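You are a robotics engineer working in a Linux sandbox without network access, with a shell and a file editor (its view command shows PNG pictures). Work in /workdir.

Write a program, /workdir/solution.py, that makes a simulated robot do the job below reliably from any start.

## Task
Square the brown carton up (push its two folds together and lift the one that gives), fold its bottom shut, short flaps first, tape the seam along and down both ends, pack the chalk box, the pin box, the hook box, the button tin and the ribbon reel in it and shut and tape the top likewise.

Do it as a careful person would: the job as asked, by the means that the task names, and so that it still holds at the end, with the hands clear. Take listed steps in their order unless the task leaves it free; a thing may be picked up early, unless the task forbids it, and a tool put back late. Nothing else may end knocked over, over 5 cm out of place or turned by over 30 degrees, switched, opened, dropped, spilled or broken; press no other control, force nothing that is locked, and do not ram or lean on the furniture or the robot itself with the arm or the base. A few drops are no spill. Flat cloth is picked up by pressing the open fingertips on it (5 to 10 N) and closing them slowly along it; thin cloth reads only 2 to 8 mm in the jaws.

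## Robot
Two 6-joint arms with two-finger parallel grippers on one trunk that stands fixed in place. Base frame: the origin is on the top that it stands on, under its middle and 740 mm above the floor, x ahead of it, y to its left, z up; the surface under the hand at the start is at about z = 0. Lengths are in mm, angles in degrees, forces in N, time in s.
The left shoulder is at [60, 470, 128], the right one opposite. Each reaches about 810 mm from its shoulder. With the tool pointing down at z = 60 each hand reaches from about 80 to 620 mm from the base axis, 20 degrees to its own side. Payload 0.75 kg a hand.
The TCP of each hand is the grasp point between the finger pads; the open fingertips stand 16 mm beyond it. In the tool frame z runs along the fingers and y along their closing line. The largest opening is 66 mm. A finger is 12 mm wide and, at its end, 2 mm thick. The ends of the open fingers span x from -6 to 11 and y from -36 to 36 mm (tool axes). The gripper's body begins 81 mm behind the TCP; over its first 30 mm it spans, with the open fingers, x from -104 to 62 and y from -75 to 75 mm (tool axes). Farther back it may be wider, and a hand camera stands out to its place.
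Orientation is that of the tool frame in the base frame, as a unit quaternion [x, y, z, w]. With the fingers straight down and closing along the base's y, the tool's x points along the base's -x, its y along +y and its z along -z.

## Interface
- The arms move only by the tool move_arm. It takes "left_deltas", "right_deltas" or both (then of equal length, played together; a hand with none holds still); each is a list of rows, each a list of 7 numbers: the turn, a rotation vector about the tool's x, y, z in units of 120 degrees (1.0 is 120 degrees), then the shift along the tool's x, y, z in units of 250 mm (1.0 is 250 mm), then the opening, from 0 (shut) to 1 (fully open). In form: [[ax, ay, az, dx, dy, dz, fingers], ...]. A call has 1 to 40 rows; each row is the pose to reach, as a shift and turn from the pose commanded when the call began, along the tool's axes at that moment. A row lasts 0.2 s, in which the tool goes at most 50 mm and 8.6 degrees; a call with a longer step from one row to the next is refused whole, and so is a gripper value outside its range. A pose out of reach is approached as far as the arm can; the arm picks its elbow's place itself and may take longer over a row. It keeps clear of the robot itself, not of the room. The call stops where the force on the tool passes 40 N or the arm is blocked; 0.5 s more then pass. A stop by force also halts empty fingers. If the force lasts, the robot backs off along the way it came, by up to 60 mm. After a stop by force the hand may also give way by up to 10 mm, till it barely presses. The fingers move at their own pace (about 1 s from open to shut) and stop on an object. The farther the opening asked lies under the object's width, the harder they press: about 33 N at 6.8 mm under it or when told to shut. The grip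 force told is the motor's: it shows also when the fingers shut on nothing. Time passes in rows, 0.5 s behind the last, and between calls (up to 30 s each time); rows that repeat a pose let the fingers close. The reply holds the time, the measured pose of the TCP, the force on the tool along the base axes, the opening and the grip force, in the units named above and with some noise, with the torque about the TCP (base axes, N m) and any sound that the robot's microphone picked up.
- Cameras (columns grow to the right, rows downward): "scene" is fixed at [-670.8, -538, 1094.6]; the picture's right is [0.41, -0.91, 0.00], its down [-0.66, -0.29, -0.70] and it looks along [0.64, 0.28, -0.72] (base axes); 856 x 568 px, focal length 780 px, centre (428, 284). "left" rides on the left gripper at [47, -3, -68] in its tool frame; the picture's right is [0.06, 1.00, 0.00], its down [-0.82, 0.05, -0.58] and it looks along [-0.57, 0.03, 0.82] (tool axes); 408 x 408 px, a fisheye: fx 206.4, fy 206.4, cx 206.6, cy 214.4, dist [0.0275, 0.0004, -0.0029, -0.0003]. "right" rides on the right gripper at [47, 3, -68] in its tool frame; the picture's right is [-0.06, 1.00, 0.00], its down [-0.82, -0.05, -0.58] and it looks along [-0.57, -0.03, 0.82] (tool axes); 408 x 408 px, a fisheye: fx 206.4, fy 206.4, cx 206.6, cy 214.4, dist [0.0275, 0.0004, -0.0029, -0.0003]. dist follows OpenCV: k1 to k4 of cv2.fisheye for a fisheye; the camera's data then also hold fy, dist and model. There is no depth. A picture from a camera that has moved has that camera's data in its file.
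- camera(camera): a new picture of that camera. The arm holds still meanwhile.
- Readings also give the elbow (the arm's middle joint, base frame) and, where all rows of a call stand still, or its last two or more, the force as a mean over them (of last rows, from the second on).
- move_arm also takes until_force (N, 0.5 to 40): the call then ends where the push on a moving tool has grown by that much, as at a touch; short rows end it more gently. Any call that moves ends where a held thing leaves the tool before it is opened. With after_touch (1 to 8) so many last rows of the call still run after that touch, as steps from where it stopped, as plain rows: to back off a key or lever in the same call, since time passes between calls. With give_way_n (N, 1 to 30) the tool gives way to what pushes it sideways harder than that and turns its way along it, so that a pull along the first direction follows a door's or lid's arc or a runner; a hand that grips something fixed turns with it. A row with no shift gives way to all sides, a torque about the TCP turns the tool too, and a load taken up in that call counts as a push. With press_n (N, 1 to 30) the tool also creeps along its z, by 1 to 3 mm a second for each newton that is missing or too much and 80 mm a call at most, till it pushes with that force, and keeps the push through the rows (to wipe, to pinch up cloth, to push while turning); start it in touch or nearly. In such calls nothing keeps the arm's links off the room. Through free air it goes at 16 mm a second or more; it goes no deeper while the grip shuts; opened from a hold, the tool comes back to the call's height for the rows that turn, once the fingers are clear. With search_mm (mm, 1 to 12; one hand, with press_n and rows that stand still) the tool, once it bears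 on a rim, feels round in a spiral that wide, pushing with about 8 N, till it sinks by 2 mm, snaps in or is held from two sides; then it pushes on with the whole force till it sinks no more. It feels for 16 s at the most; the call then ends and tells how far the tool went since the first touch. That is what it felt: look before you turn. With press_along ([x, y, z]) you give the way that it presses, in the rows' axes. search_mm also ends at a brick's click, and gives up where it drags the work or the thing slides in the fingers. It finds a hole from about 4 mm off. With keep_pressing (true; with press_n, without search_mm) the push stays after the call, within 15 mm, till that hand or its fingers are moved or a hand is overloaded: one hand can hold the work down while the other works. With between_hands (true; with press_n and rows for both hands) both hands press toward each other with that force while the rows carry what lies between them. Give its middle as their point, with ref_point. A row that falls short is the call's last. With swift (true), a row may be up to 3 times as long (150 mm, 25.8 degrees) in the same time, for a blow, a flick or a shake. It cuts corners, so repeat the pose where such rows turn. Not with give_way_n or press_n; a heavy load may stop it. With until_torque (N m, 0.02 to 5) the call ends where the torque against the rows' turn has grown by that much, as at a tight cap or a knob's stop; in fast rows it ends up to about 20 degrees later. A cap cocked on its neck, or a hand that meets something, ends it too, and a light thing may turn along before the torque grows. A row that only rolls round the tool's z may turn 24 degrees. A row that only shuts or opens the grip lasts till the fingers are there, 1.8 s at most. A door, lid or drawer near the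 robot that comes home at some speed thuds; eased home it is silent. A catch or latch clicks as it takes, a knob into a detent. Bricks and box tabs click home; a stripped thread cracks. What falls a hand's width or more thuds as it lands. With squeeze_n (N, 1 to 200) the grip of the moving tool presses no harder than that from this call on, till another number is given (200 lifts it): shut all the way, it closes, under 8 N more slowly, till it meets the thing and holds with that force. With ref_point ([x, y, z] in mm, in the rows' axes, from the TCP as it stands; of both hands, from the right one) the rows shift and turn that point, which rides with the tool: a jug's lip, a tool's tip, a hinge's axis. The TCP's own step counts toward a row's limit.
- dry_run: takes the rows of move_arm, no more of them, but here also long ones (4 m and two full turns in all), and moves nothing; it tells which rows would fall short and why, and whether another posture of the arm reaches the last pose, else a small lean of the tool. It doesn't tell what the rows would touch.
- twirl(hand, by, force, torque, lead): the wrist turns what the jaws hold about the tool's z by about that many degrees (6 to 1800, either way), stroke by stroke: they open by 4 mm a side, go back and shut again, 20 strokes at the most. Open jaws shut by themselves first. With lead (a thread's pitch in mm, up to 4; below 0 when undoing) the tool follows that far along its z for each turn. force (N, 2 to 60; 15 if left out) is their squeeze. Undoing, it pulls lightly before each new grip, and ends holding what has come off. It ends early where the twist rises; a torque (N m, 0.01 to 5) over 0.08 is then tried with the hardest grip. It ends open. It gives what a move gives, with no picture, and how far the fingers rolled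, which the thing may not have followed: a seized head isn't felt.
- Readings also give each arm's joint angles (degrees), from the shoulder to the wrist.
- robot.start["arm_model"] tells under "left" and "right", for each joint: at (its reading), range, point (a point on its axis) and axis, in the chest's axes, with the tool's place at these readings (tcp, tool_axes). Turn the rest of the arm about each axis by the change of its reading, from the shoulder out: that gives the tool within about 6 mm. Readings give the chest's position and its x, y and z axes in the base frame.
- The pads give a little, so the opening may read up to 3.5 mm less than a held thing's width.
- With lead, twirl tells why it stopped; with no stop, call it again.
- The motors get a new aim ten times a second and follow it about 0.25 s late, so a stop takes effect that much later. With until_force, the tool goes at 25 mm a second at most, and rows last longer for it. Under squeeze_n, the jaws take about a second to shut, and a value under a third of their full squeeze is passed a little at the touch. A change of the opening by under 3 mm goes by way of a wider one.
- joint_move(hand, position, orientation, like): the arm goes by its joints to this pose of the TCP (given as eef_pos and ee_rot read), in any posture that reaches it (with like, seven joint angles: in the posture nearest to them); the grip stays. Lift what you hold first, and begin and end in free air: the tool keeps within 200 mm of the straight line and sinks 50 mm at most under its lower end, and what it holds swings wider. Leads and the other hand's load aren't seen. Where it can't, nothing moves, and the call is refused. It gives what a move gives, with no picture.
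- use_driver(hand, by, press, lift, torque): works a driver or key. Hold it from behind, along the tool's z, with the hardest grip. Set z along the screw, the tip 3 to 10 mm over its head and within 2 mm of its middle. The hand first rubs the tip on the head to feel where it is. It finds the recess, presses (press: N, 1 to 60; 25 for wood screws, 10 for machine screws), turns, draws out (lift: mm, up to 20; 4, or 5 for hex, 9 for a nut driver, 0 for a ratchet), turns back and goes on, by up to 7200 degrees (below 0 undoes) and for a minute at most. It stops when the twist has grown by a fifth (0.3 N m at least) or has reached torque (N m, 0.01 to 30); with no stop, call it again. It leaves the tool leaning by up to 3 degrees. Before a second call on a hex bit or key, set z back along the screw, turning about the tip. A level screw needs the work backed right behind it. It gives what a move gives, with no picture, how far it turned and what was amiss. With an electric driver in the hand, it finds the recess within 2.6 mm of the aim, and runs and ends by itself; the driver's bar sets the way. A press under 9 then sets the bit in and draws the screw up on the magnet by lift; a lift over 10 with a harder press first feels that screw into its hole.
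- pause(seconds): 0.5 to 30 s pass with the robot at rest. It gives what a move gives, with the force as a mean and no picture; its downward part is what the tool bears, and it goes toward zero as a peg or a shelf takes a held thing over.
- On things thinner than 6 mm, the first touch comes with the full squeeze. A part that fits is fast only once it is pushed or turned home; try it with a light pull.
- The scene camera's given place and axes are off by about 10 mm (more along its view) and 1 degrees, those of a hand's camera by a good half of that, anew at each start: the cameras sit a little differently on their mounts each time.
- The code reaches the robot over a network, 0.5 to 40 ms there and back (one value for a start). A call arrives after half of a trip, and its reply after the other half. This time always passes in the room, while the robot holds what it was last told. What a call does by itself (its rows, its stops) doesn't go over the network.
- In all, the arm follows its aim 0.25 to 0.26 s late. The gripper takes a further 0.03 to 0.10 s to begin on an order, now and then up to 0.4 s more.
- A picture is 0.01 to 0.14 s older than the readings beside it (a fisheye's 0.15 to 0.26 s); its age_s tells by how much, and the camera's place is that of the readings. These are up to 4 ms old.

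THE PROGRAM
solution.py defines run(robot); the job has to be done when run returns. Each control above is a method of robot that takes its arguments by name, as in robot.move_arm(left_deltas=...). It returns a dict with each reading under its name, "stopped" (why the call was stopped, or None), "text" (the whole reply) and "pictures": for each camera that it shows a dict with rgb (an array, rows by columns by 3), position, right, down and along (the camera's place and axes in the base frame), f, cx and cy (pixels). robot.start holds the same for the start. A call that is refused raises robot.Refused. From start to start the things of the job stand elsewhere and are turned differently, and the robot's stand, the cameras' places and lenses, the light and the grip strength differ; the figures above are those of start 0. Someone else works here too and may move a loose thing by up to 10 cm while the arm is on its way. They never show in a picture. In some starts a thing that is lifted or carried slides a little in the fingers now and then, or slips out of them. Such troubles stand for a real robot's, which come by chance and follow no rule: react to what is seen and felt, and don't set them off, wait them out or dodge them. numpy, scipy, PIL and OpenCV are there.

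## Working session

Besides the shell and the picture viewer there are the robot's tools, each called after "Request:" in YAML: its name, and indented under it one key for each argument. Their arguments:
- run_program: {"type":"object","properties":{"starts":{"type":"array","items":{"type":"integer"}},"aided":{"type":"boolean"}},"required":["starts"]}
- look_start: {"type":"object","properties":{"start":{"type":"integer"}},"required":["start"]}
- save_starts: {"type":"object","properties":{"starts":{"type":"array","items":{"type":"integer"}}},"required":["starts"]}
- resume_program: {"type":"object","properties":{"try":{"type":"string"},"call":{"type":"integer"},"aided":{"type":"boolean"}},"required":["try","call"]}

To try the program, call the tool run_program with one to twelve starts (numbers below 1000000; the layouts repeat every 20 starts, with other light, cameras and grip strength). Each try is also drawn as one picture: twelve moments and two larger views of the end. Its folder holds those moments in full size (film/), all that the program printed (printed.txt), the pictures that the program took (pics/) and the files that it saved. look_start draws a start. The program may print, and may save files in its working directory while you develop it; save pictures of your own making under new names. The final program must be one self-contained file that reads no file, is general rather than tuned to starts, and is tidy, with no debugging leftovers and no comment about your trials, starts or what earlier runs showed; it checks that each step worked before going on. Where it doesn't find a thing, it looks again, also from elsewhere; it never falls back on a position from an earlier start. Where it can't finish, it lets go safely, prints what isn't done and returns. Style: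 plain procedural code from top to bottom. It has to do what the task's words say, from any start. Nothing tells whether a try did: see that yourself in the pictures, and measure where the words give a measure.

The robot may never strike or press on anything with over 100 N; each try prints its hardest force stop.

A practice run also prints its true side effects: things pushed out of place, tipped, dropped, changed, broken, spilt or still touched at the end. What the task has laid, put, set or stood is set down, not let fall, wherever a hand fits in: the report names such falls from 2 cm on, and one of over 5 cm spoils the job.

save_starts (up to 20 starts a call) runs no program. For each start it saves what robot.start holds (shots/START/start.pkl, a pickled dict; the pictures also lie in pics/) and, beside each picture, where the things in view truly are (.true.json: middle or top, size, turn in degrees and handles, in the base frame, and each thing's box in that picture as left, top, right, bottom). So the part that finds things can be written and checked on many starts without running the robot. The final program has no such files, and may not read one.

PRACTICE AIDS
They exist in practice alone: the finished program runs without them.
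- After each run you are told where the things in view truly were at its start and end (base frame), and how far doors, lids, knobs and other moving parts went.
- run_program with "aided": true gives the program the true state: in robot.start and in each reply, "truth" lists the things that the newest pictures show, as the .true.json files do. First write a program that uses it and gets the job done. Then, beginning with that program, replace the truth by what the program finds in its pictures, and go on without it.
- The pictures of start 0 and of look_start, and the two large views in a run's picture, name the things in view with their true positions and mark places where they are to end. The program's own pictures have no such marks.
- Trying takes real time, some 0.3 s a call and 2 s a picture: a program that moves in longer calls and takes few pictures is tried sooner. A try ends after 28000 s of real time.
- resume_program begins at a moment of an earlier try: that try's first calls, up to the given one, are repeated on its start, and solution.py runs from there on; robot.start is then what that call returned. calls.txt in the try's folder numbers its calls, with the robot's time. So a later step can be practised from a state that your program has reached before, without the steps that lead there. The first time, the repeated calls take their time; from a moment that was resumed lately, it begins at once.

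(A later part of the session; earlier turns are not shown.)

```bash
cd /workdir; cat src/p3.py
```

```text
# ---------------------------------------------------------------- sliding things about

WORK = placed(200, -20, 15)  # where both hands reach the carton and the tape gun passes the camera pole


def drag(hand, spot, way, opening, force):
    """Presses two fingertips on a spot of a thing and slides it through a list of its poses."""
    points = [local(pose, *spot) for pose in way]
    reaches = [np.linalg.norm(level(point - SHOULDER[hand])) for point in points]
    nearest = int(np.argmin(reaches))
    inward = way[nearest].R.T @ unit(level(SHOULDER[hand] - points[nearest]))
    path = [tips_at(point, slanted(pose.R @ inward, np.interp(reach, [240, 420, 600], [22, 0, -18]), pose.R @ inward))
            for pose, point, reach in zip(way, points, reaches)]
    rig.opening[hand] = opening
    swing(**{hand: shifted(path[0], Z * 70)})
    move(**{hand: shifted(path[0], Z * 20)})
    settle(hand)
    touch(hand, -Z, 45)
    miss = pose_of(hand).p[2] - path[0].p[2]
    if miss < 14:
        down = [float(part) for part in rig.aim[hand].R.T @ -Z]
        path = [shifted(pose, Z * (rig.aim[hand].p[2] - path[0].p[2])) for pose in path]
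        move(**{hand: [path[0]] * 5 + path[1:]}, mm=15, deg=4, hold=1, press_n=force, press_along=down)
        rig.aim[hand] = Pose(rig.aim[hand].p + (pose_of(hand).p - rig.aim[hand].p) * Z, rig.aim[hand].R)
    nudge(hand, Z * 60)


def gap_to(name, item, points):
    """Level distance of points from an item's outline."""
    size = ITEMS[name]
    offset = ((points - item.p) @ item.R)[..., :2]
    if size.round:
        return np.linalg.norm(offset, axis=-1) - size.width / 2
    beyond = np.abs(offset) - [size.length / 2, size.width / 2]
    return np.linalg.norm(np.maximum(beyond, 0), axis=-1) + np.minimum(beyond.max(axis=-1), 0)


def free_spot(board, items, way):
    """The place on the board with most room for two fingertips."""
    def worth(spot):
        points = [local(pose, *spot) for pose in way]
        reaches = [np.linalg.norm(level(point - SHOULDER[LEFT])) for point in points]
        nearest = int(np.argmin(reaches))
        across = way[nearest].R.T @ np.cross(Z, unit(level(SHOULDER[LEFT] - points[nearest])))
        tips = spot + np.outer([-30, 0, 30], across)
        room = [(BOARD[:2] - np.abs(tips[:, :2])).min() + 10, 35, min(reaches) - 130]
        room += [gap_to(name, item, board.p + tips @ board.R.T).min() for name, item in items.items()]
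        return min(room) - 0.03 * np.linalg.norm(spot[:2])
    return max((np.array([x, y, BOARD[2]]) for x in range(-110, 111, 10) for y in range(-70, 71, 10)), key=worth)


def alike(pose, other, period=180):
    """A pose turned by half turns so that it lies as the other does."""
    return placed(*pose.p[:2], yaw_of(other) + wrapped(yaw_of(pose) - yaw_of(other), period))


def slide_board(goal, near=None):
    """Brings the board to a pose; returns it and the items as they then lie."""
    board, items = see_board(near)
    for attempt in range(4):
        goal = alike(goal, board)
        distance, angle = apart(board, goal)
        if distance < 12 + 3 * attempt and angle < 6 + 2 * attempt:
            return board, items
        way = [board, goal]
        if distance > 150:
            low = min(way, key=lambda pose: pose.p[1])
            way.insert(1, placed(min(low.p[0], 205), max(low.p[1], 110), yaw_of(low)))
        drag(LEFT, free_spot(board, items, way), way, 56, 10)
        board, items = see_board(goal)
    raise Trouble('the board does not slide to its place')


def board_stations(board):
    """Where the board is out of the way, and where it is close to the carton."""
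    if abs(wrapped(yaw_of(board), 180)) > 45:
        return placed(200, 285, 70), placed(185, 218, 100)
    return placed(180, 280, 10), placed(185, 215, 12)


# ---------------------------------------------------------------- squaring up

SQUARING = placed(175, -53, -121)  # the wall that lies on the table, with the flat carton between pole and leaflet


def bring_sleeve(sleeve, goal, near_enough):
    """Slides the flat carton, whose x runs from its left fold to its right one."""
    for _ in range(4):
        distance, angle = apart(sleeve, goal)
        if distance < near_enough and angle < 4:
            return sleeve
        drag(RIGHT, [-35, 0, 12], [sleeve, goal], FULL_OPENING, 9)
        sleeve, _ = see_sleeve(goal)
    raise Trouble('the flat carton does not slide to its place')


def squeeze_folds(u, force):
    """Closes both hands on the two folds, keeping them on their line, till they push with a force."""
    v = np.cross(Z, u)
    start = {hand: pose_of(hand).p for hand in SHOULDER}
    idle = (force_on(RIGHT) - force_on(LEFT)) @ u / 2
    for step in [10] + [3] * 14:
        off = {hand: start[hand] - pose_of(hand).p for hand in SHOULDER}
        move(left=shifted(rig.aim[LEFT], u * step + v * (off[LEFT] @ v) * 0.8),
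             right=shifted(rig.aim[RIGHT], -u * step + (v * (off[RIGHT] @ v) + Z * off[RIGHT][2]) * 0.8), mm=5, hold=1)
        if (force_on(RIGHT) - force_on(LEFT)) @ u / 2 - idle > force:
            return


def open_sleeve(sleeve, angle, force):
    """Pushes the two folds together and lifts the right one till the walls stand square."""
    u, v = sleeve.R[:, 0], sleeve.R[:, 1]
    flat = angle < 8
    left = tips_at(local(sleeve, -126), slanted(u, 42, -v))
    right = tips_at(local(sleeve, 132 + 151 * cos(angle), 0, 0 if flat else 151 * sin(angle) - 6), slanted(-u, 4, u))
    rig.opening.update(left=0, right=0)
    swing(left=shifted(left, Z * 100), right=shifted(right, Z * 100))
    move(left=shifted(left, Z * 20), right=shifted(right, Z * 20))
    settle(LEFT, RIGHT)
    touch(LEFT, -Z, 40)
    left = Pose(left.p + Z * (pose_of(LEFT).p[2] - 4 - left.p[2]), left.R)
    if flat:
        touch(RIGHT, -Z, 40)
        right = Pose(right.p + Z * (pose_of(RIGHT).p[2] + 2 - right.p[2]), right.R)
    move(left=left, right=right, hold=2)
    squeeze_folds(u, force if flat else 4)
    touching = {hand: Pose(pose_of(hand).p, rig.aim[hand].R) for hand in SHOULDER}
    load = {hand: rig.aim[hand].p - touching[hand].p for hand in SHOULDER}
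    for now in [step for step in (5, 8, 12, 20, 30, 45, 60, 75, 90) if step > angle]:
        share = np.clip(1.3 - now / 30, 0.25, 1) if flat else 1
        along = u * 150 * max(0, cos(max(30, angle)) - cos(now))
        arc = 150 * (u * (cos(now) - cos(angle)) + Z * (sin(now) - sin(angle)))
        move(left=shifted(touching[LEFT], load[LEFT] * share + along),
             right=shifted(touching[RIGHT], load[RIGHT] * share + along + arc), mm=8, hold=1)
    return level(pose_of(RIGHT).p) - u * 10


def overbend(hinge, u, chisel_in):
    """Leans the walls well past square, so that they spring back to square."""
    R = slanted(u, 26, u)

    def at(angle, sink):
        return tips_at(hinge + 153 * (u * cos(angle) + Z * sin(angle)) - u * 2 - Z * (6 + sink), R)

    move(right=[at(92, 0), at(98, 4)], deg=4)
    if chisel_in:
        out = shifted(rig.aim[LEFT], Z * 50 - u * 10)
        move(left=[out, shifted(out, Z * 120 - u * 90)], mm=20)
    move(right=[at(angle, 8) for angle in (105, 115, 125, 135, 142)], mm=8, hold=1)
    wait(3)
    play({RIGHT: [at(angle, min(8, (angle - 110) / 2)) for angle in range(138, 74, -4)]})
    nudge(RIGHT, Z * 80 + u * 20)


def square_up():
    """Returns the pose of the wall that the opened carton lies on."""
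    sleeve, angle = see_sleeve()
    for force in (20, 24, 28, 28):
        if angle < 8:
            if apart(sleeve, SQUARING)[0] > 110:
                sleeve = bring_sleeve(sleeve, shifted(SQUARING, SQUARING.R[:, 0] * 150), 40)
            sleeve = bring_sleeve(sleeve, SQUARING, 10)
        u = sleeve.R[:, 0]
        hinge = open_sleeve(sleeve, angle, force)
        overbend(hinge, u, True)
        sleeve, angle = see_sleeve(Pose(hinge - u * 130, sleeve.R), 90)
        if abs(angle - 90) < 10:
            return sleeve
    raise Trouble('the carton does not stay square')


def stand_on_top(sleeve):
    """Takes the lying carton by its upper bottom flap and stands it at the work place, bottom up."""
    centre = local(sleeve, z=79)
    hold = np.array([30., -100., 77.])
    grip = pointing([-sin(35) * cos(12), cos(35) * cos(12), -sin(12)], X)
    grasp = Pose(centre + sleeve.R @ hold, sleeve.R @ grip)
    before = shifted(grasp, grasp.R[:, 2] * -70)
    rig.opening[RIGHT] = FULL_OPENING
    swing(right=shifted(before, Z * 50 - Y * 40))
    move(right=before)
    settle(RIGHT)
    move(right=grasp, hold=1)
    set_jaws(RIGHT, 0, squeeze_n=200)
    swivel = wrapped(yaw_of(WORK) + 180 - yaw_of(sleeve))
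    path = []
    for tipped, moved, turned in ((20, 0, 0), (45, 0.1, 0), (70, 0.4, 0), (90, 0.8, 0.2), (90, 1, 0.6), (90, 1, 1)):
        R = turn(Z, swivel * turned) @ sleeve.R @ turn(X, -tipped)
        point = sleeve.p + (WORK.p - sleeve.p) * moved + Z * (120 * sin(tipped) + 79 * cos(tipped) + 20)
        path.append(Pose(point + R @ hold, R @ turn(X, min(12, tipped / 5)) @ grip))
    move(right=path, mm=20, deg=6)
    settle(RIGHT)
    nudge(RIGHT, -Z * 20, mm=6, hold=1)
    set_jaws(RIGHT, 40)
    nudge(RIGHT, Z * 70)


# ---------------------------------------------------------------- flaps

def fold_short_flaps(box, middle, seconds):
    """Both at once, and far down into the carton, so that they spring back level."""
    def at(side, angle, place):
        out, own = place.R[:, 0] * side, place.R[:, 1] * side
        radius = np.interp(angle, [20, 90], [58, 50])
        aside = np.interp(angle, [15, 60], [0, 30])
        tip = (place.p + out * 110 + Z * (middle + SHORT_CREASE) - own * aside
               + radius * (Z * cos(angle) - out * sin(angle)) + 4 * (out * cos(angle) + Z * sin(angle)))
        return tips_at(tip, pointing(-Z - out * tan(np.interp(angle, [0, 60, 90, 150], [14, 20, 20, 4])) - own * tan(24), own))

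    def both(angles, place, rise=0):
        return {hand: [shifted(at(side, angle, place), Z * rise) for angle in angles]
                for hand, side in ((LEFT, 1), (RIGHT, -1))}

    rig.opening.update(left=0, right=0)
    swing(**{hand: way[0] for hand, way in both([-25], box, 55).items()})
    move(**both([-25], box))
    settle(LEFT, RIGHT)
    move(**both(range(-10, 131, 14), box), mm=8, hold=1)
    settle(LEFT, RIGHT)
    move(**both([140, 150, 156], box), mm=6)
    wait(seconds)
    move(**both([140, 120, 100, 80], box), mm=12)
    move(**both([70], box, 100))


def spread_long_flaps(box, middle):
    """Bends them outwards, which makes room for the hand in the carton."""
    def at(side, angle, rise=0):
        out = box.R[:, 1] * side
        tip = (local(box, 27 * side, 71 * side, middle + LONG_CREASE + rise)
               + 42 * (Z * cos(angle) + out * sin(angle)) + 9 * (Z * sin(angle) - out * cos(angle)))
        return tips_at(tip, slanted(-out, 15, out))

    def both(steps):
        return {hand: [at(side, *step) for step in steps] for hand, side in ((LEFT, 1), (RIGHT, -1))}

    rig.opening.update(left=FULL_OPENING, right=FULL_OPENING)
    swing(**{hand: way[0] for hand, way in both([(10, 85)]).items()})
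    move(**both([(-35, 60), (-35, 5)]), mm=20)
    settle(LEFT, RIGHT)
    move(**both([(angle,) for angle in range(-10, 111, 15)]), mm=7, hold=1)
    wait(2)
    move(**both([(80,), (50,), (20, 10), (20, 85)]), mm=15)


# fingertips on their way round a long flap: distance from the seam, height over the crease, slant of the hand
LONG_FLAP_ARC = [(168, -5, 15), (148, 2, 18), (135, 22, 22), (112, 42, 28), (88, 54, 34), (64, 54, 42), (42, 45, 50),
                 (26, 26, 56), (20, 8, 56), (20, -10, 56)]


def fold_long_flaps(box, middle, spread):
    """Folds them from both sides, which also brings the carton to the work place. The right hand stays on its flap."""
    def at(side, step, place, rise=0):
        across, height, slant = step
        out = place.R[:, 1] * side
        R = slanted(-out, min(slant, 33) if side > 0 else slant, out)
        return tips_at(local(place, 10, across * side, middle + LONG_CREASE + height + rise), R)

    arc = LONG_FLAP_ARC if spread else LONG_FLAP_ARC[3:]
    places = [between(box, WORK, np.interp(step[0], [42, 88], [1, 0])) for step in arc]
    rig.opening.update(left=56, right=56)
    rise = 80 if spread else 55
    swing(left=at(1, arc[0], box, rise), right=at(-1, arc[0], box, rise))
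    move(left=at(1, arc[0], box), right=at(-1, arc[0], box))
    settle(LEFT, RIGHT)
    move(left=[at(1, *stage) for stage in zip(arc, places)], right=[at(-1, *stage) for stage in zip(arc, places)],
         mm=8, deg=3, hold=1)
    wait(8)
    move(left=[at(1, step, WORK) for step in arc[-2:-6:-1]] + [at(1, arc[-6], WORK, 25)], mm=15)


def hold_long_flaps(box, middle):
    """The left hand takes over both flaps, one finger on each, at the near end."""
    a, b = box.R[:, 0], box.R[:, 1]
    back, across = b * sin(25) - a * cos(25), a * sin(25) + b * cos(25)

    def at(angle, rise=0):
        tip = (local(box, -68, 75, middle + LONG_CREASE + rise) - across * 26
               + 52 * (Z * cos(angle) - b * sin(angle)) + 8 * (b * cos(angle) + Z * sin(angle)))
        return tips_at(tip, slanted(-back, 30, back))

    rig.opening[LEFT] = 50
    move(left=[shifted(rig.aim[LEFT], Z * 20 - a * 40), at(25, 20)])
    settle(LEFT)
    move(left=[at(45), at(70), at(90), at(90, -20)], mm=8, hold=1)
    away = shifted(rig.aim[RIGHT], Z * 50 - b * 50)
    move(right=[away, shifted(away, Z * 60 - b * 80)])


# ---------------------------------------------------------------- the tape gun

GUN_GRIP = 50.  # ahead of the handle's middle; from there the handle's end comes to rest under the hand's bracket


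def gun_grasp(gun):
    ahead = gun.R[:, 0]
    return Pose(local(gun, GUN_GRIP, 0, GUN_HEIGHT), slanted(ahead, 39, ahead))


def in_reach(hand, poses):
    p0, R0 = rig.aim[hand]
    rows = [[*map(float, turn_vector(R0.T @ R) / 120), *map(float, R0.T @ (p - p0) / 250), 1.] for p, R in poses]
    return 'fall short' not in rig.robot.dry_run(**{hand + '_deltas': rows})['text']


def take_gun():
    """Returns where the gun lay."""
    gun = see_gun()
    for _ in range(3):
        grasp = gun_grasp(gun)
        swing(right=shifted(grasp, Z * 130))
        if in_reach(RIGHT, [shifted(grasp, Y * 8)]):
            break
        R = turn(Z, 9) @ gun.R
        goal = Pose(local(gun, *HUB) - R @ HUB - Y * 16, R)
        drag(RIGHT, HUB + Z * 2 * GUN_HEIGHT, [gun, goal], 50, 10)
        gun = see_gun(goal)
    rig.opening[RIGHT] = 58
    move(right=shifted(grasp, Z * 40))
    settle(RIGHT)
    move(right=grasp, hold=1)
    settle(RIGHT)
    set_jaws(RIGHT, 0, squeeze_n=200)
    nudge(RIGHT, Z * 150, mm=15)
    return gun


def put_gun(gun):
    grasp = gun_grasp(gun)
    swing(right=shifted(grasp, Z * 190))
    move(right=shifted(grasp, Z * 70), hold=1)
    settle(RIGHT)
    move(right=grasp, mm=8, hold=1)
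    settle(RIGHT)
    set_jaws(RIGHT, 54)
    nudge(RIGHT, Z * 120)


# the roller's aim: along the seam, over the lid, and how far the gun leans towards its way. The aim lies
# inside the carton; the arm's give turns that into the pressure that makes the tape stick.
UP_FAR_END = [(140, -50, 5), (100, -50, 5), (85, -50, 5), (88, -25, 5), (90, 0, 5), (90, 14, 5), (75, 14, 8), (60, 0, 10),
              (40, -12, 10), (0, -12, 10)]
DOWN_NEAR_END = [(-40, -15, 20), (-80, -15, 36), (-100, -10, 50), (-108, -2, 55), (-124, -2, 55), (-122, -10, 55),
                 (-112, -18, 55), (-100, -26, 55), (-92, -36, 55), (-90, -50, 55)]


def tape_seam(box, middle):
    a, b = box.R[:, 0], box.R[:, 1]
    ahead = np.array([cos(54), 0, sin(54)])
    grip = Pose(ahead * (ROLLER[0] - GUN_GRIP) - Y * ROLLER[1], np.column_stack([ahead, -Y, np.cross(ahead, -Y)]))

    def at(along, height, lean):
        R = turn(b, -lean) @ np.column_stack([-Z, a, -b]) @ grip.R.T
        return Pose(local(box, along, 0, middle + LID + height) - R @ grip.p, R)

    nudge(RIGHT, Z * 120)
    swing(right=shifted(at(60, 150, 30), -Y * 230))
    move(right=[at(150, 40, 28), at(160, -10, 20), at(150, -45, 12)], hold=1)
    settle(RIGHT)
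    grip = see_grip(box, middle, grip)
    move(right=[at(*step) for step in UP_FAR_END], mm=7, deg=2.5, hold=1)
    back = b * cos(30) + a * sin(30)
    side_hold = tips_at(local(box, -20, 58, middle + LID + 3), slanted(-back, 48, back))
    lifted = shifted(rig.aim[LEFT], Z * 50)
    rig.opening[LEFT] = 30
    move(left=[lifted, shifted(lifted, b * 90), shifted(side_hold, Z * 40), shifted(side_hold, Z * 15)])
    settle(LEFT)
    move(left=shifted(side_hold, -Z * 22), mm=8, hold=1)
    move(right=[at(*step) for step in DOWN_NEAR_END], mm=7, deg=2.5, hold=1)
    for lean in (50, 46, 42, 38, 34, 30):
        move(right=at(-90, -50, lean), deg=2, hold=1)
        if 'snap' in rig.reading['text']:
            break
    nudge(RIGHT, -a * 55, mm=10)
    nudge(RIGHT, Z * 90 - b * 50, mm=15)
    lifted = shifted(rig.aim[LEFT], Z * 40)
    move(left=[lifted, shifted(lifted, Z * 50 + X * 80 + Y * 40)])
    nudge(RIGHT, X * 100 - Y * 130 + Z * 20)


def shut_and_tape(middle, spread):
    flaps = dict(long=-45 if spread else 0, short=0)
    box = see_carton(WORK, middle, flaps)
    fold_short_flaps(box, middle, 12)
    box = see_carton(box, middle, dict(flaps, short=90))
    fold_long_flaps(box, middle, spread)
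    hold_long_flaps(WORK, middle)
    gun = take_gun()
    tape_seam(WORK, middle)
    put_gun(gun)
    return see_carton(WORK, middle, dict(long=90, short=90))


# ---------------------------------------------------------------- turning over and carrying

def turn_over(box):
    """Pinches the long walls between one left and two right fingertips and rolls the carton about that line."""
    def both(angle, height, share, gap):
        place = between(box, WORK, share)
        a, b = place.R[:, 0], place.R[:, 1]
        centre = local(place, 12 * sin(angle), 0, height)
        pivot = pointing(-b - Z * tan(35) - a * tan(25), -Z) @ turn(Z, 240)
        up, pitch = turn(b, -angle) @ (Z * cos(15) - a * sin(15)), 32 * cos(angle)
        roller = pointing(b * cos(pitch) - up * sin(pitch), up)
        return tips_at(centre + b * (82 + gap), pivot), tips_at(centre - b * (82 + gap), roller)

    def go(*stages, **options):
        left, right = zip(*[both(*stage) for stage in stages])
        move(left=list(left), right=list(right), **options)

    rig.opening.update(left=0, right=FULL_OPENING)
    swing(*both(0, 190, 0, 25))
    go((0, 115, 0, 25), (0, 115, 0, 15))
    settle(LEFT, RIGHT)
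    go((0, 115, 0, -9), mm=5, hold=1)
    go(*[(angle, height, share, -9) for angle, height, share in (
        (0, 150, 0), (15, 180, 0.2), (45, 190, 0.4), (90, 190, 0.6), (135, 190, 0.8), (165, 120, 1), (180, 80, 1))], mm=15, deg=6)
    go((180, 50, 1, -9), mm=6, hold=1)
    go((180, 55, 1, 20), mm=8)
    go((180, 190, 1, 30))


def clear_carton(box):
    """Slides the packed carton between both hands to the right, off the board's place."""
    def both(place, gap, height=55):
        b = place.R[:, 1]
        return (tips_at(local(place, 0, HALF_WIDTH + 5 + gap, height), slanted(-b, np.interp(place.p[1], [-140, -35], [62, 25]), b)),
                tips_at(local(place, 0, -HALF_WIDTH - 7 - gap, height), slanted(b, 15, -b)))

    def go(*stages, **options):
        left, right = zip(*[both(*stage) for stage in stages])
        move(left=list(left), right=list(right), **options)

    way = [placed(180, -25, 15), placed(177, -35, -15), placed(155, -140, -15), placed(165, -255, -5)]
    rig.opening.update(left=FULL_OPENING, right=FULL_OPENING)
    swing(*both(box, 15, 130))
    go((box, 15))
    settle(LEFT, RIGHT)
    go((box, -4), mm=5)
    go(*[(place, -4) for place in way], mm=12, deg=3, hold=1)
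    go((way[-1], 6, 60), (way[-1], 6, 160), mm=15)
    return way[-1]


# ---------------------------------------------------------------- packing

HAND_CORNERS = np.array([[x, y, z] for x, y, z in (
    [(-104, y, -81) for y in (-21, 21)] + [(62, y, -53) for y in (-15, 15)]
    + [(x, y, z) for x in (-18, 18) for y in (-75, 75) for z in (-81, -111)])], float)


def grasp_room(name, grasp, items, box):
    """The least clearance of a grasp: from the arm's limits and base, the other items and the carton's flaps."""
    half = ITEMS[name].width / 2 + 18
    fingers = grasp.p + np.array([[x, y, 0] for x in (-10, 10) for y in (-half, half)]) @ grasp.R.T
    corners = grasp.p + HAND_CORNERS @ grasp.R.T
    offset = np.abs((corners - box.p) @ box.R)
    room = [2 * joint_room(LEFT, shifted(grasp, Z * rise)) for rise in (0, 45)]
    room.append(np.linalg.norm((corners - SHOULDER[LEFT])[:, :2], axis=1).min() - 100)
    room.append((offset - [HALF_LENGTH, 135, 165]).max(axis=1).min())
    room += [gap_to(other, item, fingers).min() + 8 for other, item in items.items() if other != name]
    return min(room)


def item_grasp(item, bracket_side, lean):
    out = turn(Z, bracket_side)[:, 0]
    return Pose(item.p + Z * 24 - out * 8 * sin(lean), slanted(out, lean, -out))


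def best_grasp(name, items, box):
    """Returns the clearance, the compass direction of the hand's bracket and the lean."""
    item = items[name]
    sides = range(0, 360, 20) if ITEMS[name].round else (yaw_of(item), yaw_of(item) + 180)
    return max((min(grasp_room(name, item_grasp(item, side, lean), items, box), 22 - abs(lean - 22) / 10), side, lean)
               for side in sides for lean in (16, 22, 28))


def pick(name, item, side, lean):
    size = ITEMS[name]
    rig.opening[LEFT] = min(FULL_OPENING, size.width + 18)
    grasp = item_grasp(item, side, lean)
    swing(left=Pose(np.array([245., 185., 200.]), grasp.R))
    move(left=shifted(grasp, Z * 45), hold=1)
    settle(LEFT)
    seen = see_item(name, item)
    if not size.round:
        side += wrapped(yaw_of(seen) - yaw_of(item), 180)
    grasp = item_grasp(seen, side, lean)
    move(left=shifted(grasp, Z * 30), hold=1)
    settle(LEFT)
    touch(LEFT, -Z, 50)
    rig.aim[LEFT] = Pose(pose_of(LEFT).p, grasp.R)
    nudge(LEFT, Z * 3)
    height = pose_of(LEFT).p[2] - item.p[2]
    set_jaws(LEFT, 0, squeeze_n=20)
    nudge(LEFT, Z * 45, mm=15)
    return height


def place(name, box, floor, hang, lean):
    """Boxes are stacked right of the middle and round things left of it, clear of where the short flaps swing."""
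    size = ITEMS[name]
    across = 33 if size.round else -31
    side = yaw_of(box) + (90 - 25 if size.round else -90)
    out = turn(Z, side)[:, 0]
    goal = Pose(local(box, 0, across, floor + hang) - out * 8 * sin(lean), slanted(out, lean, -out))
    above = Pose(local(box, 0, across * 0.6, 205), slanted(out, 5, -out))
    move(left=Pose(np.array([245., 185., 205.]), rig.aim[LEFT].R))
    swing(left=above)
    move(left=Pose(local(box, 0, across * 0.7, 130), slanted(out, 10, -out)), hold=1)
    settle(LEFT)
    move(left=shifted(goal, Z * 22), mm=12, hold=1)
    settle(LEFT)
    touch(LEFT, -Z, 40)
    rig.aim[LEFT] = Pose(pose_of(LEFT).p, goal.R)
    nudge(LEFT, Z)
    set_jaws(LEFT, min(FULL_OPENING, size.width + 14))
    move(left=[shifted(rig.aim[LEFT], Z * 50 - out * 8), above], mm=20)


def pack(box, board):
    floors = {True: 6., False: 6.}
    for name, size in ITEMS.items():
        board, items = see_board(board)
        room, side, lean = best_grasp(name, items, box)
        if room < 8:
            def room_at(station):
                station = alike(station, board)
                moved = {other: Pose(station.p + station.R @ board.R.T @ (item.p - board.p), station.R @ board.R.T @ item.R)
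                         for other, item in items.items()}
                return best_grasp(name, moved, box)[0]
            board, items = slide_board(max(board_stations(board), key=room_at), board)
            room, side, lean = best_grasp(name, items, box)
        hang = pick(name, items[name], side, lean)
        place(name, box, floors[size.round], hang, lean)
        floors[size.round] += size.height
    return board


# ---------------------------------------------------------------- the job

def run(robot):
    connect(robot)
    home, _ = see_board()
    board, _ = slide_board(board_stations(home)[0], home)
    stand_on_top(square_up())
    box = shut_and_tape(BOTTOM_UP, False)
    turn_over(box)
    box = see_carton(WORK, UPRIGHT, dict(long=0, short=0))
    spread_long_flaps(box, UPRIGHT)
    box = see_carton(box, UPRIGHT, dict(long=-45, short=0))
    swing(right=Pose(np.array([230., -400., 280.]), DOWN))
    board = pack(box, board)
    box = shut_and_tape(UPRIGHT, True)
    clear_carton(box)
    slide_board(home, board)
```

```bash
cd /workdir; cat dev/chk.py dev/c1.py; cat dev/lib0.py | sed -n 60,152p
```

```text
"""kinematic stand-in with obstacle clearances. use: import chk; g=chk.load(); chk.start(g); call steps; chk.report()"""
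import sys,pickle,numpy as np,runpy
sys.path.insert(0,'/workdir/dev')
from col import handpts,box,Rot,rot,unit,ik,LO,HI,shoulder,L3
from lay import truth
from scipy.spatial import cKDTree
LEAF=[(np.array(t['centre'][:2]),t['yaw']) for t in (truth(s)['carton leaflet'] for s in range(20))]
def leaf(P,which=(7,15,6,8,0)):
    P=P[(P[:,0]>250)&(P[:,1]<0)&(P[:,2]<320)]
    best=99
    if not len(P): return best
    for s in which:
        c,yaw=LEAF[s]; R=rot([0,0,1],yaw)[:2,:2]; q=(P[:,:2]-c)@R; z=P[:,2]
        d=np.stack([np.abs(q[:,0])-210,(np.abs(q[:,1])-96.5+0.364*z)*0.94,z-265],1)
        best=min(best,(np.linalg.norm(np.maximum(d,0),axis=1)+np.minimum(d.max(1),0)).min())
    return best
def seg(P,a,b):
    t=np.clip((P-a)@(b-a)/((b-a)@(b-a)),0,1); return np.linalg.norm(P-a-t[:,None]*(b-a),axis=1)
def pole(P):
    return min((seg(P,np.array([8,18,85.]),np.array([-150,18,570.]))-23).min(),np.hypot(np.maximum(r-48,0),np.maximum(P[:,2]-90,0)).min())
K=np.arange(0,6.28,0.8)
def tube(a,b,r):
    d=unit(b-a); e=unit(np.cross(d,[0.3,0.5,0.8])); f=np.cross(d,e)
    return (np.linspace(a,b,16)[:,None]+r*(np.outer(np.cos(K),e)+np.outer(np.sin(K),f))).reshape(-1,3)
def disc(c,r,z0,z1): return np.array([[c[0]+r*np.cos(k),c[1]+r*np.sin(k),z] for k in np.arange(0,6.28,0.2) for z in np.linspace(z0,z1,5)])
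GUN=np.vstack([box((-60,70),(-12,12),(-12,12)),disc((131,26.5),53,-25,25),disc((236,-34),11.5,-27,27),box((70,225),(-30,0),(-29,29))])
import functools
hp=functools.cache(handpts)
class Fake:
    class Refused(Exception): pass
    def __init__(s):
        D=np.diag([-1.,1,-1]); s.p={'left':(np.array([395.,470,225]),D),'right':(np.array([299.,-453,230]),D)}; s.g={'left':66,'right':66}
        s.force={'left':[0,0,0],'right':[0,0,0]}; s.extra={}; s.label=''; s.W={}; s.rows=0; s.calls=0; s.q={}; s.start=s.rep(); s.obst={}; s.fine=2
    def rep(s,stopped=None):
        r=dict(stopped=stopped,text='',time_s=s.rows*0.2+s.calls*0.5,pictures={c:{'rgb':np.zeros((9,9,3),np.uint8)} for c in('scene','left','right')})
        for h,(p,R) in s.p.items():
            q=ik(h,p,R); q=np.zeros(6) if q is None else q
            r.update({h+'_eef_pos':list(p),h+'_ee_rot':list(Rot.from_matrix(R).as_quat()),h+'_width':s.g[h],h+'_contact_force':s.force[h],h+'_mean force':s.force[h],h+'_joint angles':list(q[:2])+[0]+list(q[2:])})
        return r
    def camera(s,camera): return s.rep()
    def pause(s,seconds): s.rows+=seconds*5; return s.rep()
    def note(s,k,v,h):
        w=s.W.setdefault(s.label,{})
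        if v<w.get(k,(999,))[0]: w[k]=(v,h[0],s.calls,np.round(s.p[h][0]).astype(int).tolist())
    def check(s,moved):
        A={}
        for h,(p,R) in s.p.items():
            H=hp(round(s.g[h]))
            if h in s.extra: H=np.vstack([H,s.extra[h]])
            H=p+H@R.T; q=ik(h,p,R); sg=-1 if h=='left' else 1
            span=np.linalg.norm(p-R[:,2]*L3-shoulder(h)); A[h]=H
            if h in moved: s.note('reach',600-span,h)
            if q is None: continue
            e=shoulder(h)+rot([0,0,1],sg*q[0])@rot([0,1,0],q[1])@[60,0,300]; A[h]=np.vstack([H,tube(e,p-R[:,2]*L3,32)])
            if h not in moved: continue
            m=np.minimum(q-LO,HI-q); s.note('q%d'%(1,2,4,5,6,7)[m.argmin()],m.min(),h); s.note('sing',q[4],h)
            if h in s.q and np.abs(q-s.q[h]).max()>60: s.note('JUMP',-np.abs(q-s.q[h]).max(),h)
            s.q[h]=q
            if h=='left': s.note('wall',80-300*np.sin(np.radians(-q[1]))*np.sin(np.radians(q[0])),h)
            s.note('pole',pole(A[h]),h); s.note('leaf',leaf(A[h]),h)
            b=shoulder(h); s.note('self',min(seg(H,b*[1,1,0],b).min()-70,seg(H,b,e).min()-40),h)
            for k,f in s.obst.items(): s.note(k,f(H,h),h)
        s.note('hh',cKDTree(A['left']).query(A['right'],distance_upper_bound=40)[0].min(),moved[0])
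    def move_arm(s,**k):
        s.calls+=1; p0=dict(s.p); moved=[h for h in s.p if h+'_deltas' in k]; n=len(k[moved[0]+'_deltas']); assert n<=40
        if 'until_force' in k: n=max(1,int(n*0.6))
        for i in range(n):
            s.rows+=1
            for h in moved:
                r=np.array(k[h+'_deltas'][i]); p,R=p0[h]; new=(p+R@r[3:6]*250,R@Rot.from_rotvec(np.radians(r[:3]*120)).as_matrix())
                assert np.linalg.norm(new[0]-s.p[h][0])<50 and np.degrees(Rot.from_matrix(new[1].T@s.p[h][1]).magnitude())<8.6,(s.label,h,i)
                s.p[h]=new; s.g[h]=r[6]*66
            if i%s.fine==0 or i==n-1: s.check(moved)
        return s.rep('as much as was asked' if 'until_force' in k else None)
LIM=dict(reach=12,wall=15,pole=20,leaf=15,self=15,hh=22,sing=15)
def report(f,full=False):
    for l,w in f.W.items():
        print(l,'; '.join(f"{k} {v[0]:.0f}"+(f" {v[1]}#{v[2]}{v[3]}" if full else v[1]) for k,v in w.items() if v[0]<LIM.get(k,10)))
    f.W={}
def load(*files):
    g={}; exec(compile(''.join(open('/workdir/'+f).read() for f in files),'prog','exec'),g); return g
import sys; sys.path.insert(0,'/workdir/dev')
import chk,numpy as np,inspect
from lay import truth,R2
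def setup(s,**over):
    g=chk.load('src/p1.py','src/p2.py','src/p3.py'); g.update(over); f=chk.Fake(); g['connect'](f); Pose=g['Pose']; placed=g['placed']; Z=g['Z']
    f.dry_run=lambda **k:{'text':''}
    T=truth(s); W=type('W',(),{})()
    if 'trimmings board' in T: b=T['trimmings board']; W.board=placed(*b['centre'][:2],b['yaw'])
    else:
        yaw=T['chalk box']['yaw']; P=np.array([T[n]['centre'][:2] for n in g['ITEMS']])@R2(yaw); W.board=placed(*(R2(yaw)@((P.max(0)+P.min(0))/2)),yaw)
    W.rel={n:Pose(W.board.R.T@(np.array(T[n]['centre'][:2]+[12])-W.board.p),W.board.R.T@g['turn'](Z,T[n]['yaw'])) for n in g['ITEMS']}
    t=T['brown carton inside']; W.sleeve=placed(*(np.array(t['top'][:2])+R2(t['yaw'])@[0,40]),t['yaw']); W.angle=2
    t=T.get('red tape gun',dict(handles=[[60,-680]],yaw=0)); W.gun=placed(*t['handles'][0][:2],t['yaw'])
    g['fit_board']=lambda p,near:(W.board,{n:Pose(W.board.p+W.board.R@r.p,W.board.R@r.R) for n,r in W.rel.items()})
    g['fit_item']=lambda p,n,near:near
    def fs(p,near,angle): return (near,89) if angle>50 else (W.sleeve,2)
    g['fit_sleeve']=fs; g['fit_carton']=lambda p,near,m,fl:near; g['fit_gun']=lambda p,near:W.gun; g['fit_grip']=lambda p,b,m,grip:grip
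    def wrap(name,after=None,before=None):
        fn=g[name]
        def w(*a,**k):
            old=f.label; f.label=name+(':'+a[0] if name in('pick','place') else '')+('^' if getattr(W,'top',0) and 'p' != name[0] else '')
            if before: before(*a)
            r=fn(*a,**k); f.label=old
            if after: after(*a)
            return r
        g[name]=w
    def dragged(hand,spot,way,*_):
        if hand=='left': W.board=way[-1]; W.slides=getattr(W,'slides',0)+1
        elif spot[2]>30: W.gun=way[-1]
        else: W.sleeve=way[-1]
    wrap('drag',dragged); wrap('pick',lambda n,*a:W.rel.pop(n))
    ah=np.array([0.588,0,0.809]); Rg=np.column_stack([ah,[0,-1,0],np.cross(ah,[0,-1,0])])
    wrap('take_gun',lambda:f.extra.update(right=(chk.GUN-[50,0,0])@Rg.T)); wrap('put_gun',lambda *a:f.extra.clear())
    wrap('turn_over',lambda *a:setattr(W,'top',1))
    def sq(u,force):
        g['move'](left=g['shifted'](g['rig'].aim['left'],u*16),right=g['shifted'](g['rig'].aim['right'],-u*16))
    g['squeeze_folds']=sq
    for n in 'see_board see_sleeve see_carton see_gun open_sleeve overbend stand_on_top fold_short_flaps spread_long_flaps fold_long_flaps hold_long_flaps tape_seam clear_carton place'.split(): wrap(n)
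    return g,f,W
if __name__=='__main__':
    g,f,W=setup(int(sys.argv[1]))
    try: g['run'](f)
    finally: chk.report(f,True); print(f.calls,f.rep()['time_s'],W.slides)
    M=F.T@R
    out=[]
    for sg in (1,-1):
        q6=sg*np.degrees(np.arccos(np.clip(M[2,2],-1,1)))
        q5=np.degrees(np.arctan2(sg*M[1,2],sg*M[0,2])); q7=np.degrees(np.arctan2(sg*M[2,1],-sg*M[2,0]))
        out.append(np.array([s*az,q2,q4,s*q5,q6,s*q7]))
    if ref is None: return out[0]
    return min(out,key=lambda q:np.abs(q-ref).sum())
LOG=[]
def snap(c):
    r=S.robot.camera(camera=c)
    LOG.append(dict(cam=c,pic=r['pictures'][c],truth=r.get('truth'),read={k:v for k,v in S.last.items() if k not in('pictures','truth','text')}))
    S.truth={t['name']:t for t in r.get('truth',[])}
    return r['pictures'][c]
def both(a,b,mm=40,deg=8,hold=0,**kw):
    a=(np.array(a[0],float),a[1]); b=(np.array(b[0],float),b[1])
    n=max(steps(S.cmd['left'],a,mm,deg),steps(S.cmd['right'],b,mm,deg))
    return play({'left':interp(S.cmd['left'],a,n)+[a]*hold,'right':interp(S.cmd['right'],b,n)+[b]*hold},**kw)
def tr(): return {t['name']:t for t in S.last.get('truth',[])}
def st(tag=''):
    T=tr(); s=' '.join(f"{n[13:].replace(' flap','').replace('bottom','B').replace('top','T').replace(' ','')}={t['now']:.0f}" for n,t in T.items() if 'now' in t)
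    c=T.get('brown carton inside',{}); c2=T.get('brown carton',{})
    print(tag,'|',s,'|',c.get('top'),c.get('yaw'),c2.get('centre'),c2.get('tilt'))
def fr(h):
    p,R=meas(h); I=lambda v:','.join(str(int(round(x))) for x in v); return f"{h[0]} {I(p)} e {I(p-S.cmd[h][0])} F {I(S.last[h+'_contact_force'])} |"
Z=np.array([0,0,1.])
STD=('time_s','left_eef','left_ee_','left_con','left_ft','left_wid','left_grip','left_joint','left_elb','right_eef','right_ee_','right_con','right_ft','right_wid','right_grip','right_joint','right_elb','chest','left_mean','right_mean','stops so far','stopped in','left joints','right joints')
def extra(r=None):
    r=r or S.last
    return ' // '.join(l for l in r['text'].split('\n') if not l.startswith(STD))
def dry(h,poses):
    p0,R0=S.cmd[h]
    rows=[[float(v) for v in list(np.degrees(Rot.from_matrix(R0.T@q[1]).as_rotvec())/120)+list(R0.T@(q[0]-p0)/250)+[S.grip[h]]] for q in poses]
    return S.robot.dry_run(**{h+'_deltas':rows})
def fk(h,q):
    s=-1 if h=='left' else 1
    A=rot([0,0,1],s*q[0])@rot([0,1,0],q[1]); F=A@rot([0,1,0],q[2]); R=F@rot([0,0,1],s*q[3])@rot([0,1,0],q[4])@rot([0,0,1],s*q[5])
    return shoulder(h)+A@[60,0,300]+F[:,2]*L2+R[:,2]*L3,R
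def joints(h): q=S.last[h+'_joint angles']; return np.array(q[:2]+q[3:],float)
def jpath(h,p,R,mm=40,deg=7.5,start=None,q1=None):
    a=start or S.cmd[h]
    q0=ik(h,a[0],a[1],joints(h))
    if q0 is None: q0=joints(h)
    if q1 is None: q1=ik(h,p,R)
    assert q1 is not None and (q1>LO).all() and (q1<HI).all(),(h,p,q1)
    n=1
    while True:
        P=[a]+[fk(h,q0+(q1-q0)*k/n) for k in range(1,n+1)]
        if all(steps(x,y,mm,deg)==1 for x,y in zip(P,P[1:])): return P[1:]
        n+=1
def jgo(h,p,R,hold=0,**kw):
    P=jpath(h,np.array(p,float),R); return play({h:P+P[-1:]*hold},**kw)
def jboth(a,b,hold=0):
    P=jpath('left',np.array(a[0],float),a[1]); Q=jpath('right',np.array(b[0],float),b[1]); return play({'left':P+P[-1:]*hold,'right':Q+Q[-1:]*hold})
_play=play
def play(paths,**kw):
    ok=_play(paths,**kw)
    e=extra()
    if e: print('  note:',e[:300])
    for h in paths:
        if h+' hand out of reach' in e: S.cmd[h]=meas(h)
    return ok
def cframe():
    t=tr()['brown carton inside']; a=np.radians(t['yaw']); u=np.array([np.cos(a),np.sin(a),0]); v=np.cross(Z,u)
    return np.array(t['top'])*[1,1,0]+v*40,u,v
def touch(h,d,dist=50,f=4):
    ok=go(h,S.cmd[h][0]+unit(d)*dist,mm=5,until_force=f); return meas(h)[0]
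def tilted(d,deg,x): return frame(unit(d)*np.sin(np.radians(deg))-Z*np.cos(np.radians(deg)),x)
ML=[]
_play2=play
def play(paths,**kw):
    ok=_play2(paths,**kw)
    ML.append(dict(cmd=dict(S.cmd),ok=ok,moved=list(paths),read={k:v for k,v in S.last.items() if k not in('pictures','text')}))
    return ok
def done():
    pickle.dump(LOG,open('log.pkl','wb')); pickle.dump(ML,open('ml.pkl','wb'))
def save(c,n,k=2):
    im=snap(c)['rgb']; cv2.imwrite(n+'.png',cv2.resize(im[:,:,::-1],None,fx=k,fy=k,interpolation=cv2.INTER_CUBIC))
def ang(n='left wall'): return tr().get('brown carton '+n,{}).get('now')
MP={'brown carton':('centre',(0,0,-77)),'brown carton back wall':('centre',(0,0,77)),'brown carton left wall':('centre',(-112,0,0)),'brown carton right wall':('centre',(112,0,0)),'brown carton inside':('top',(0,-40,0))}
for _e,_s in (('top',1),('bottom',-1)):
    for _n,_p in (('front',(0,45.5,-77)),('back',(0,45.5,77)),('left',(-112,41.5,0)),('right',(112,41.5,0))): MP[f'brown carton {_n} {_e} flap']=('pivot',(_p[0],_p[1]*_s,_p[2]))
def cpose():
    T=tr(); A=[];B=[]
    for n,(k,p) in MP.items():
        if n in T and k in T[n] and 'inside' not in n: A.append(p); B.append(T[n][k])
    A=np.array(A,float);B=np.array(B,float); R=Rot.align_vectors(B-B.mean(0),A-A.mean(0))[0].as_matrix()
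    return B.mean(0)-R@A.mean(0),R
def cs(tag=''):
    T=tr(); s=' '.join(f"{n[13]}{n.split()[-2][0].upper() if 'flap' in n else 'W'}={t['now']:.0f}" for n,t in sorted(T.items()) if 'now' in t and n[13:] not in('back wall',) and (abs(t['now'])>3))
    try: c,R=cpose(); print(tag,'c',np.round(c).astype(int),'yaw',round(np.degrees(np.arctan2(-R[1,0],-R[0,0]))),'v',np.round(R[:,1],2).tolist(),s)
    except Exception as e: print(tag,s)
X=np.array([1.,0,0]); Y=np.array([0,1.,0])
```

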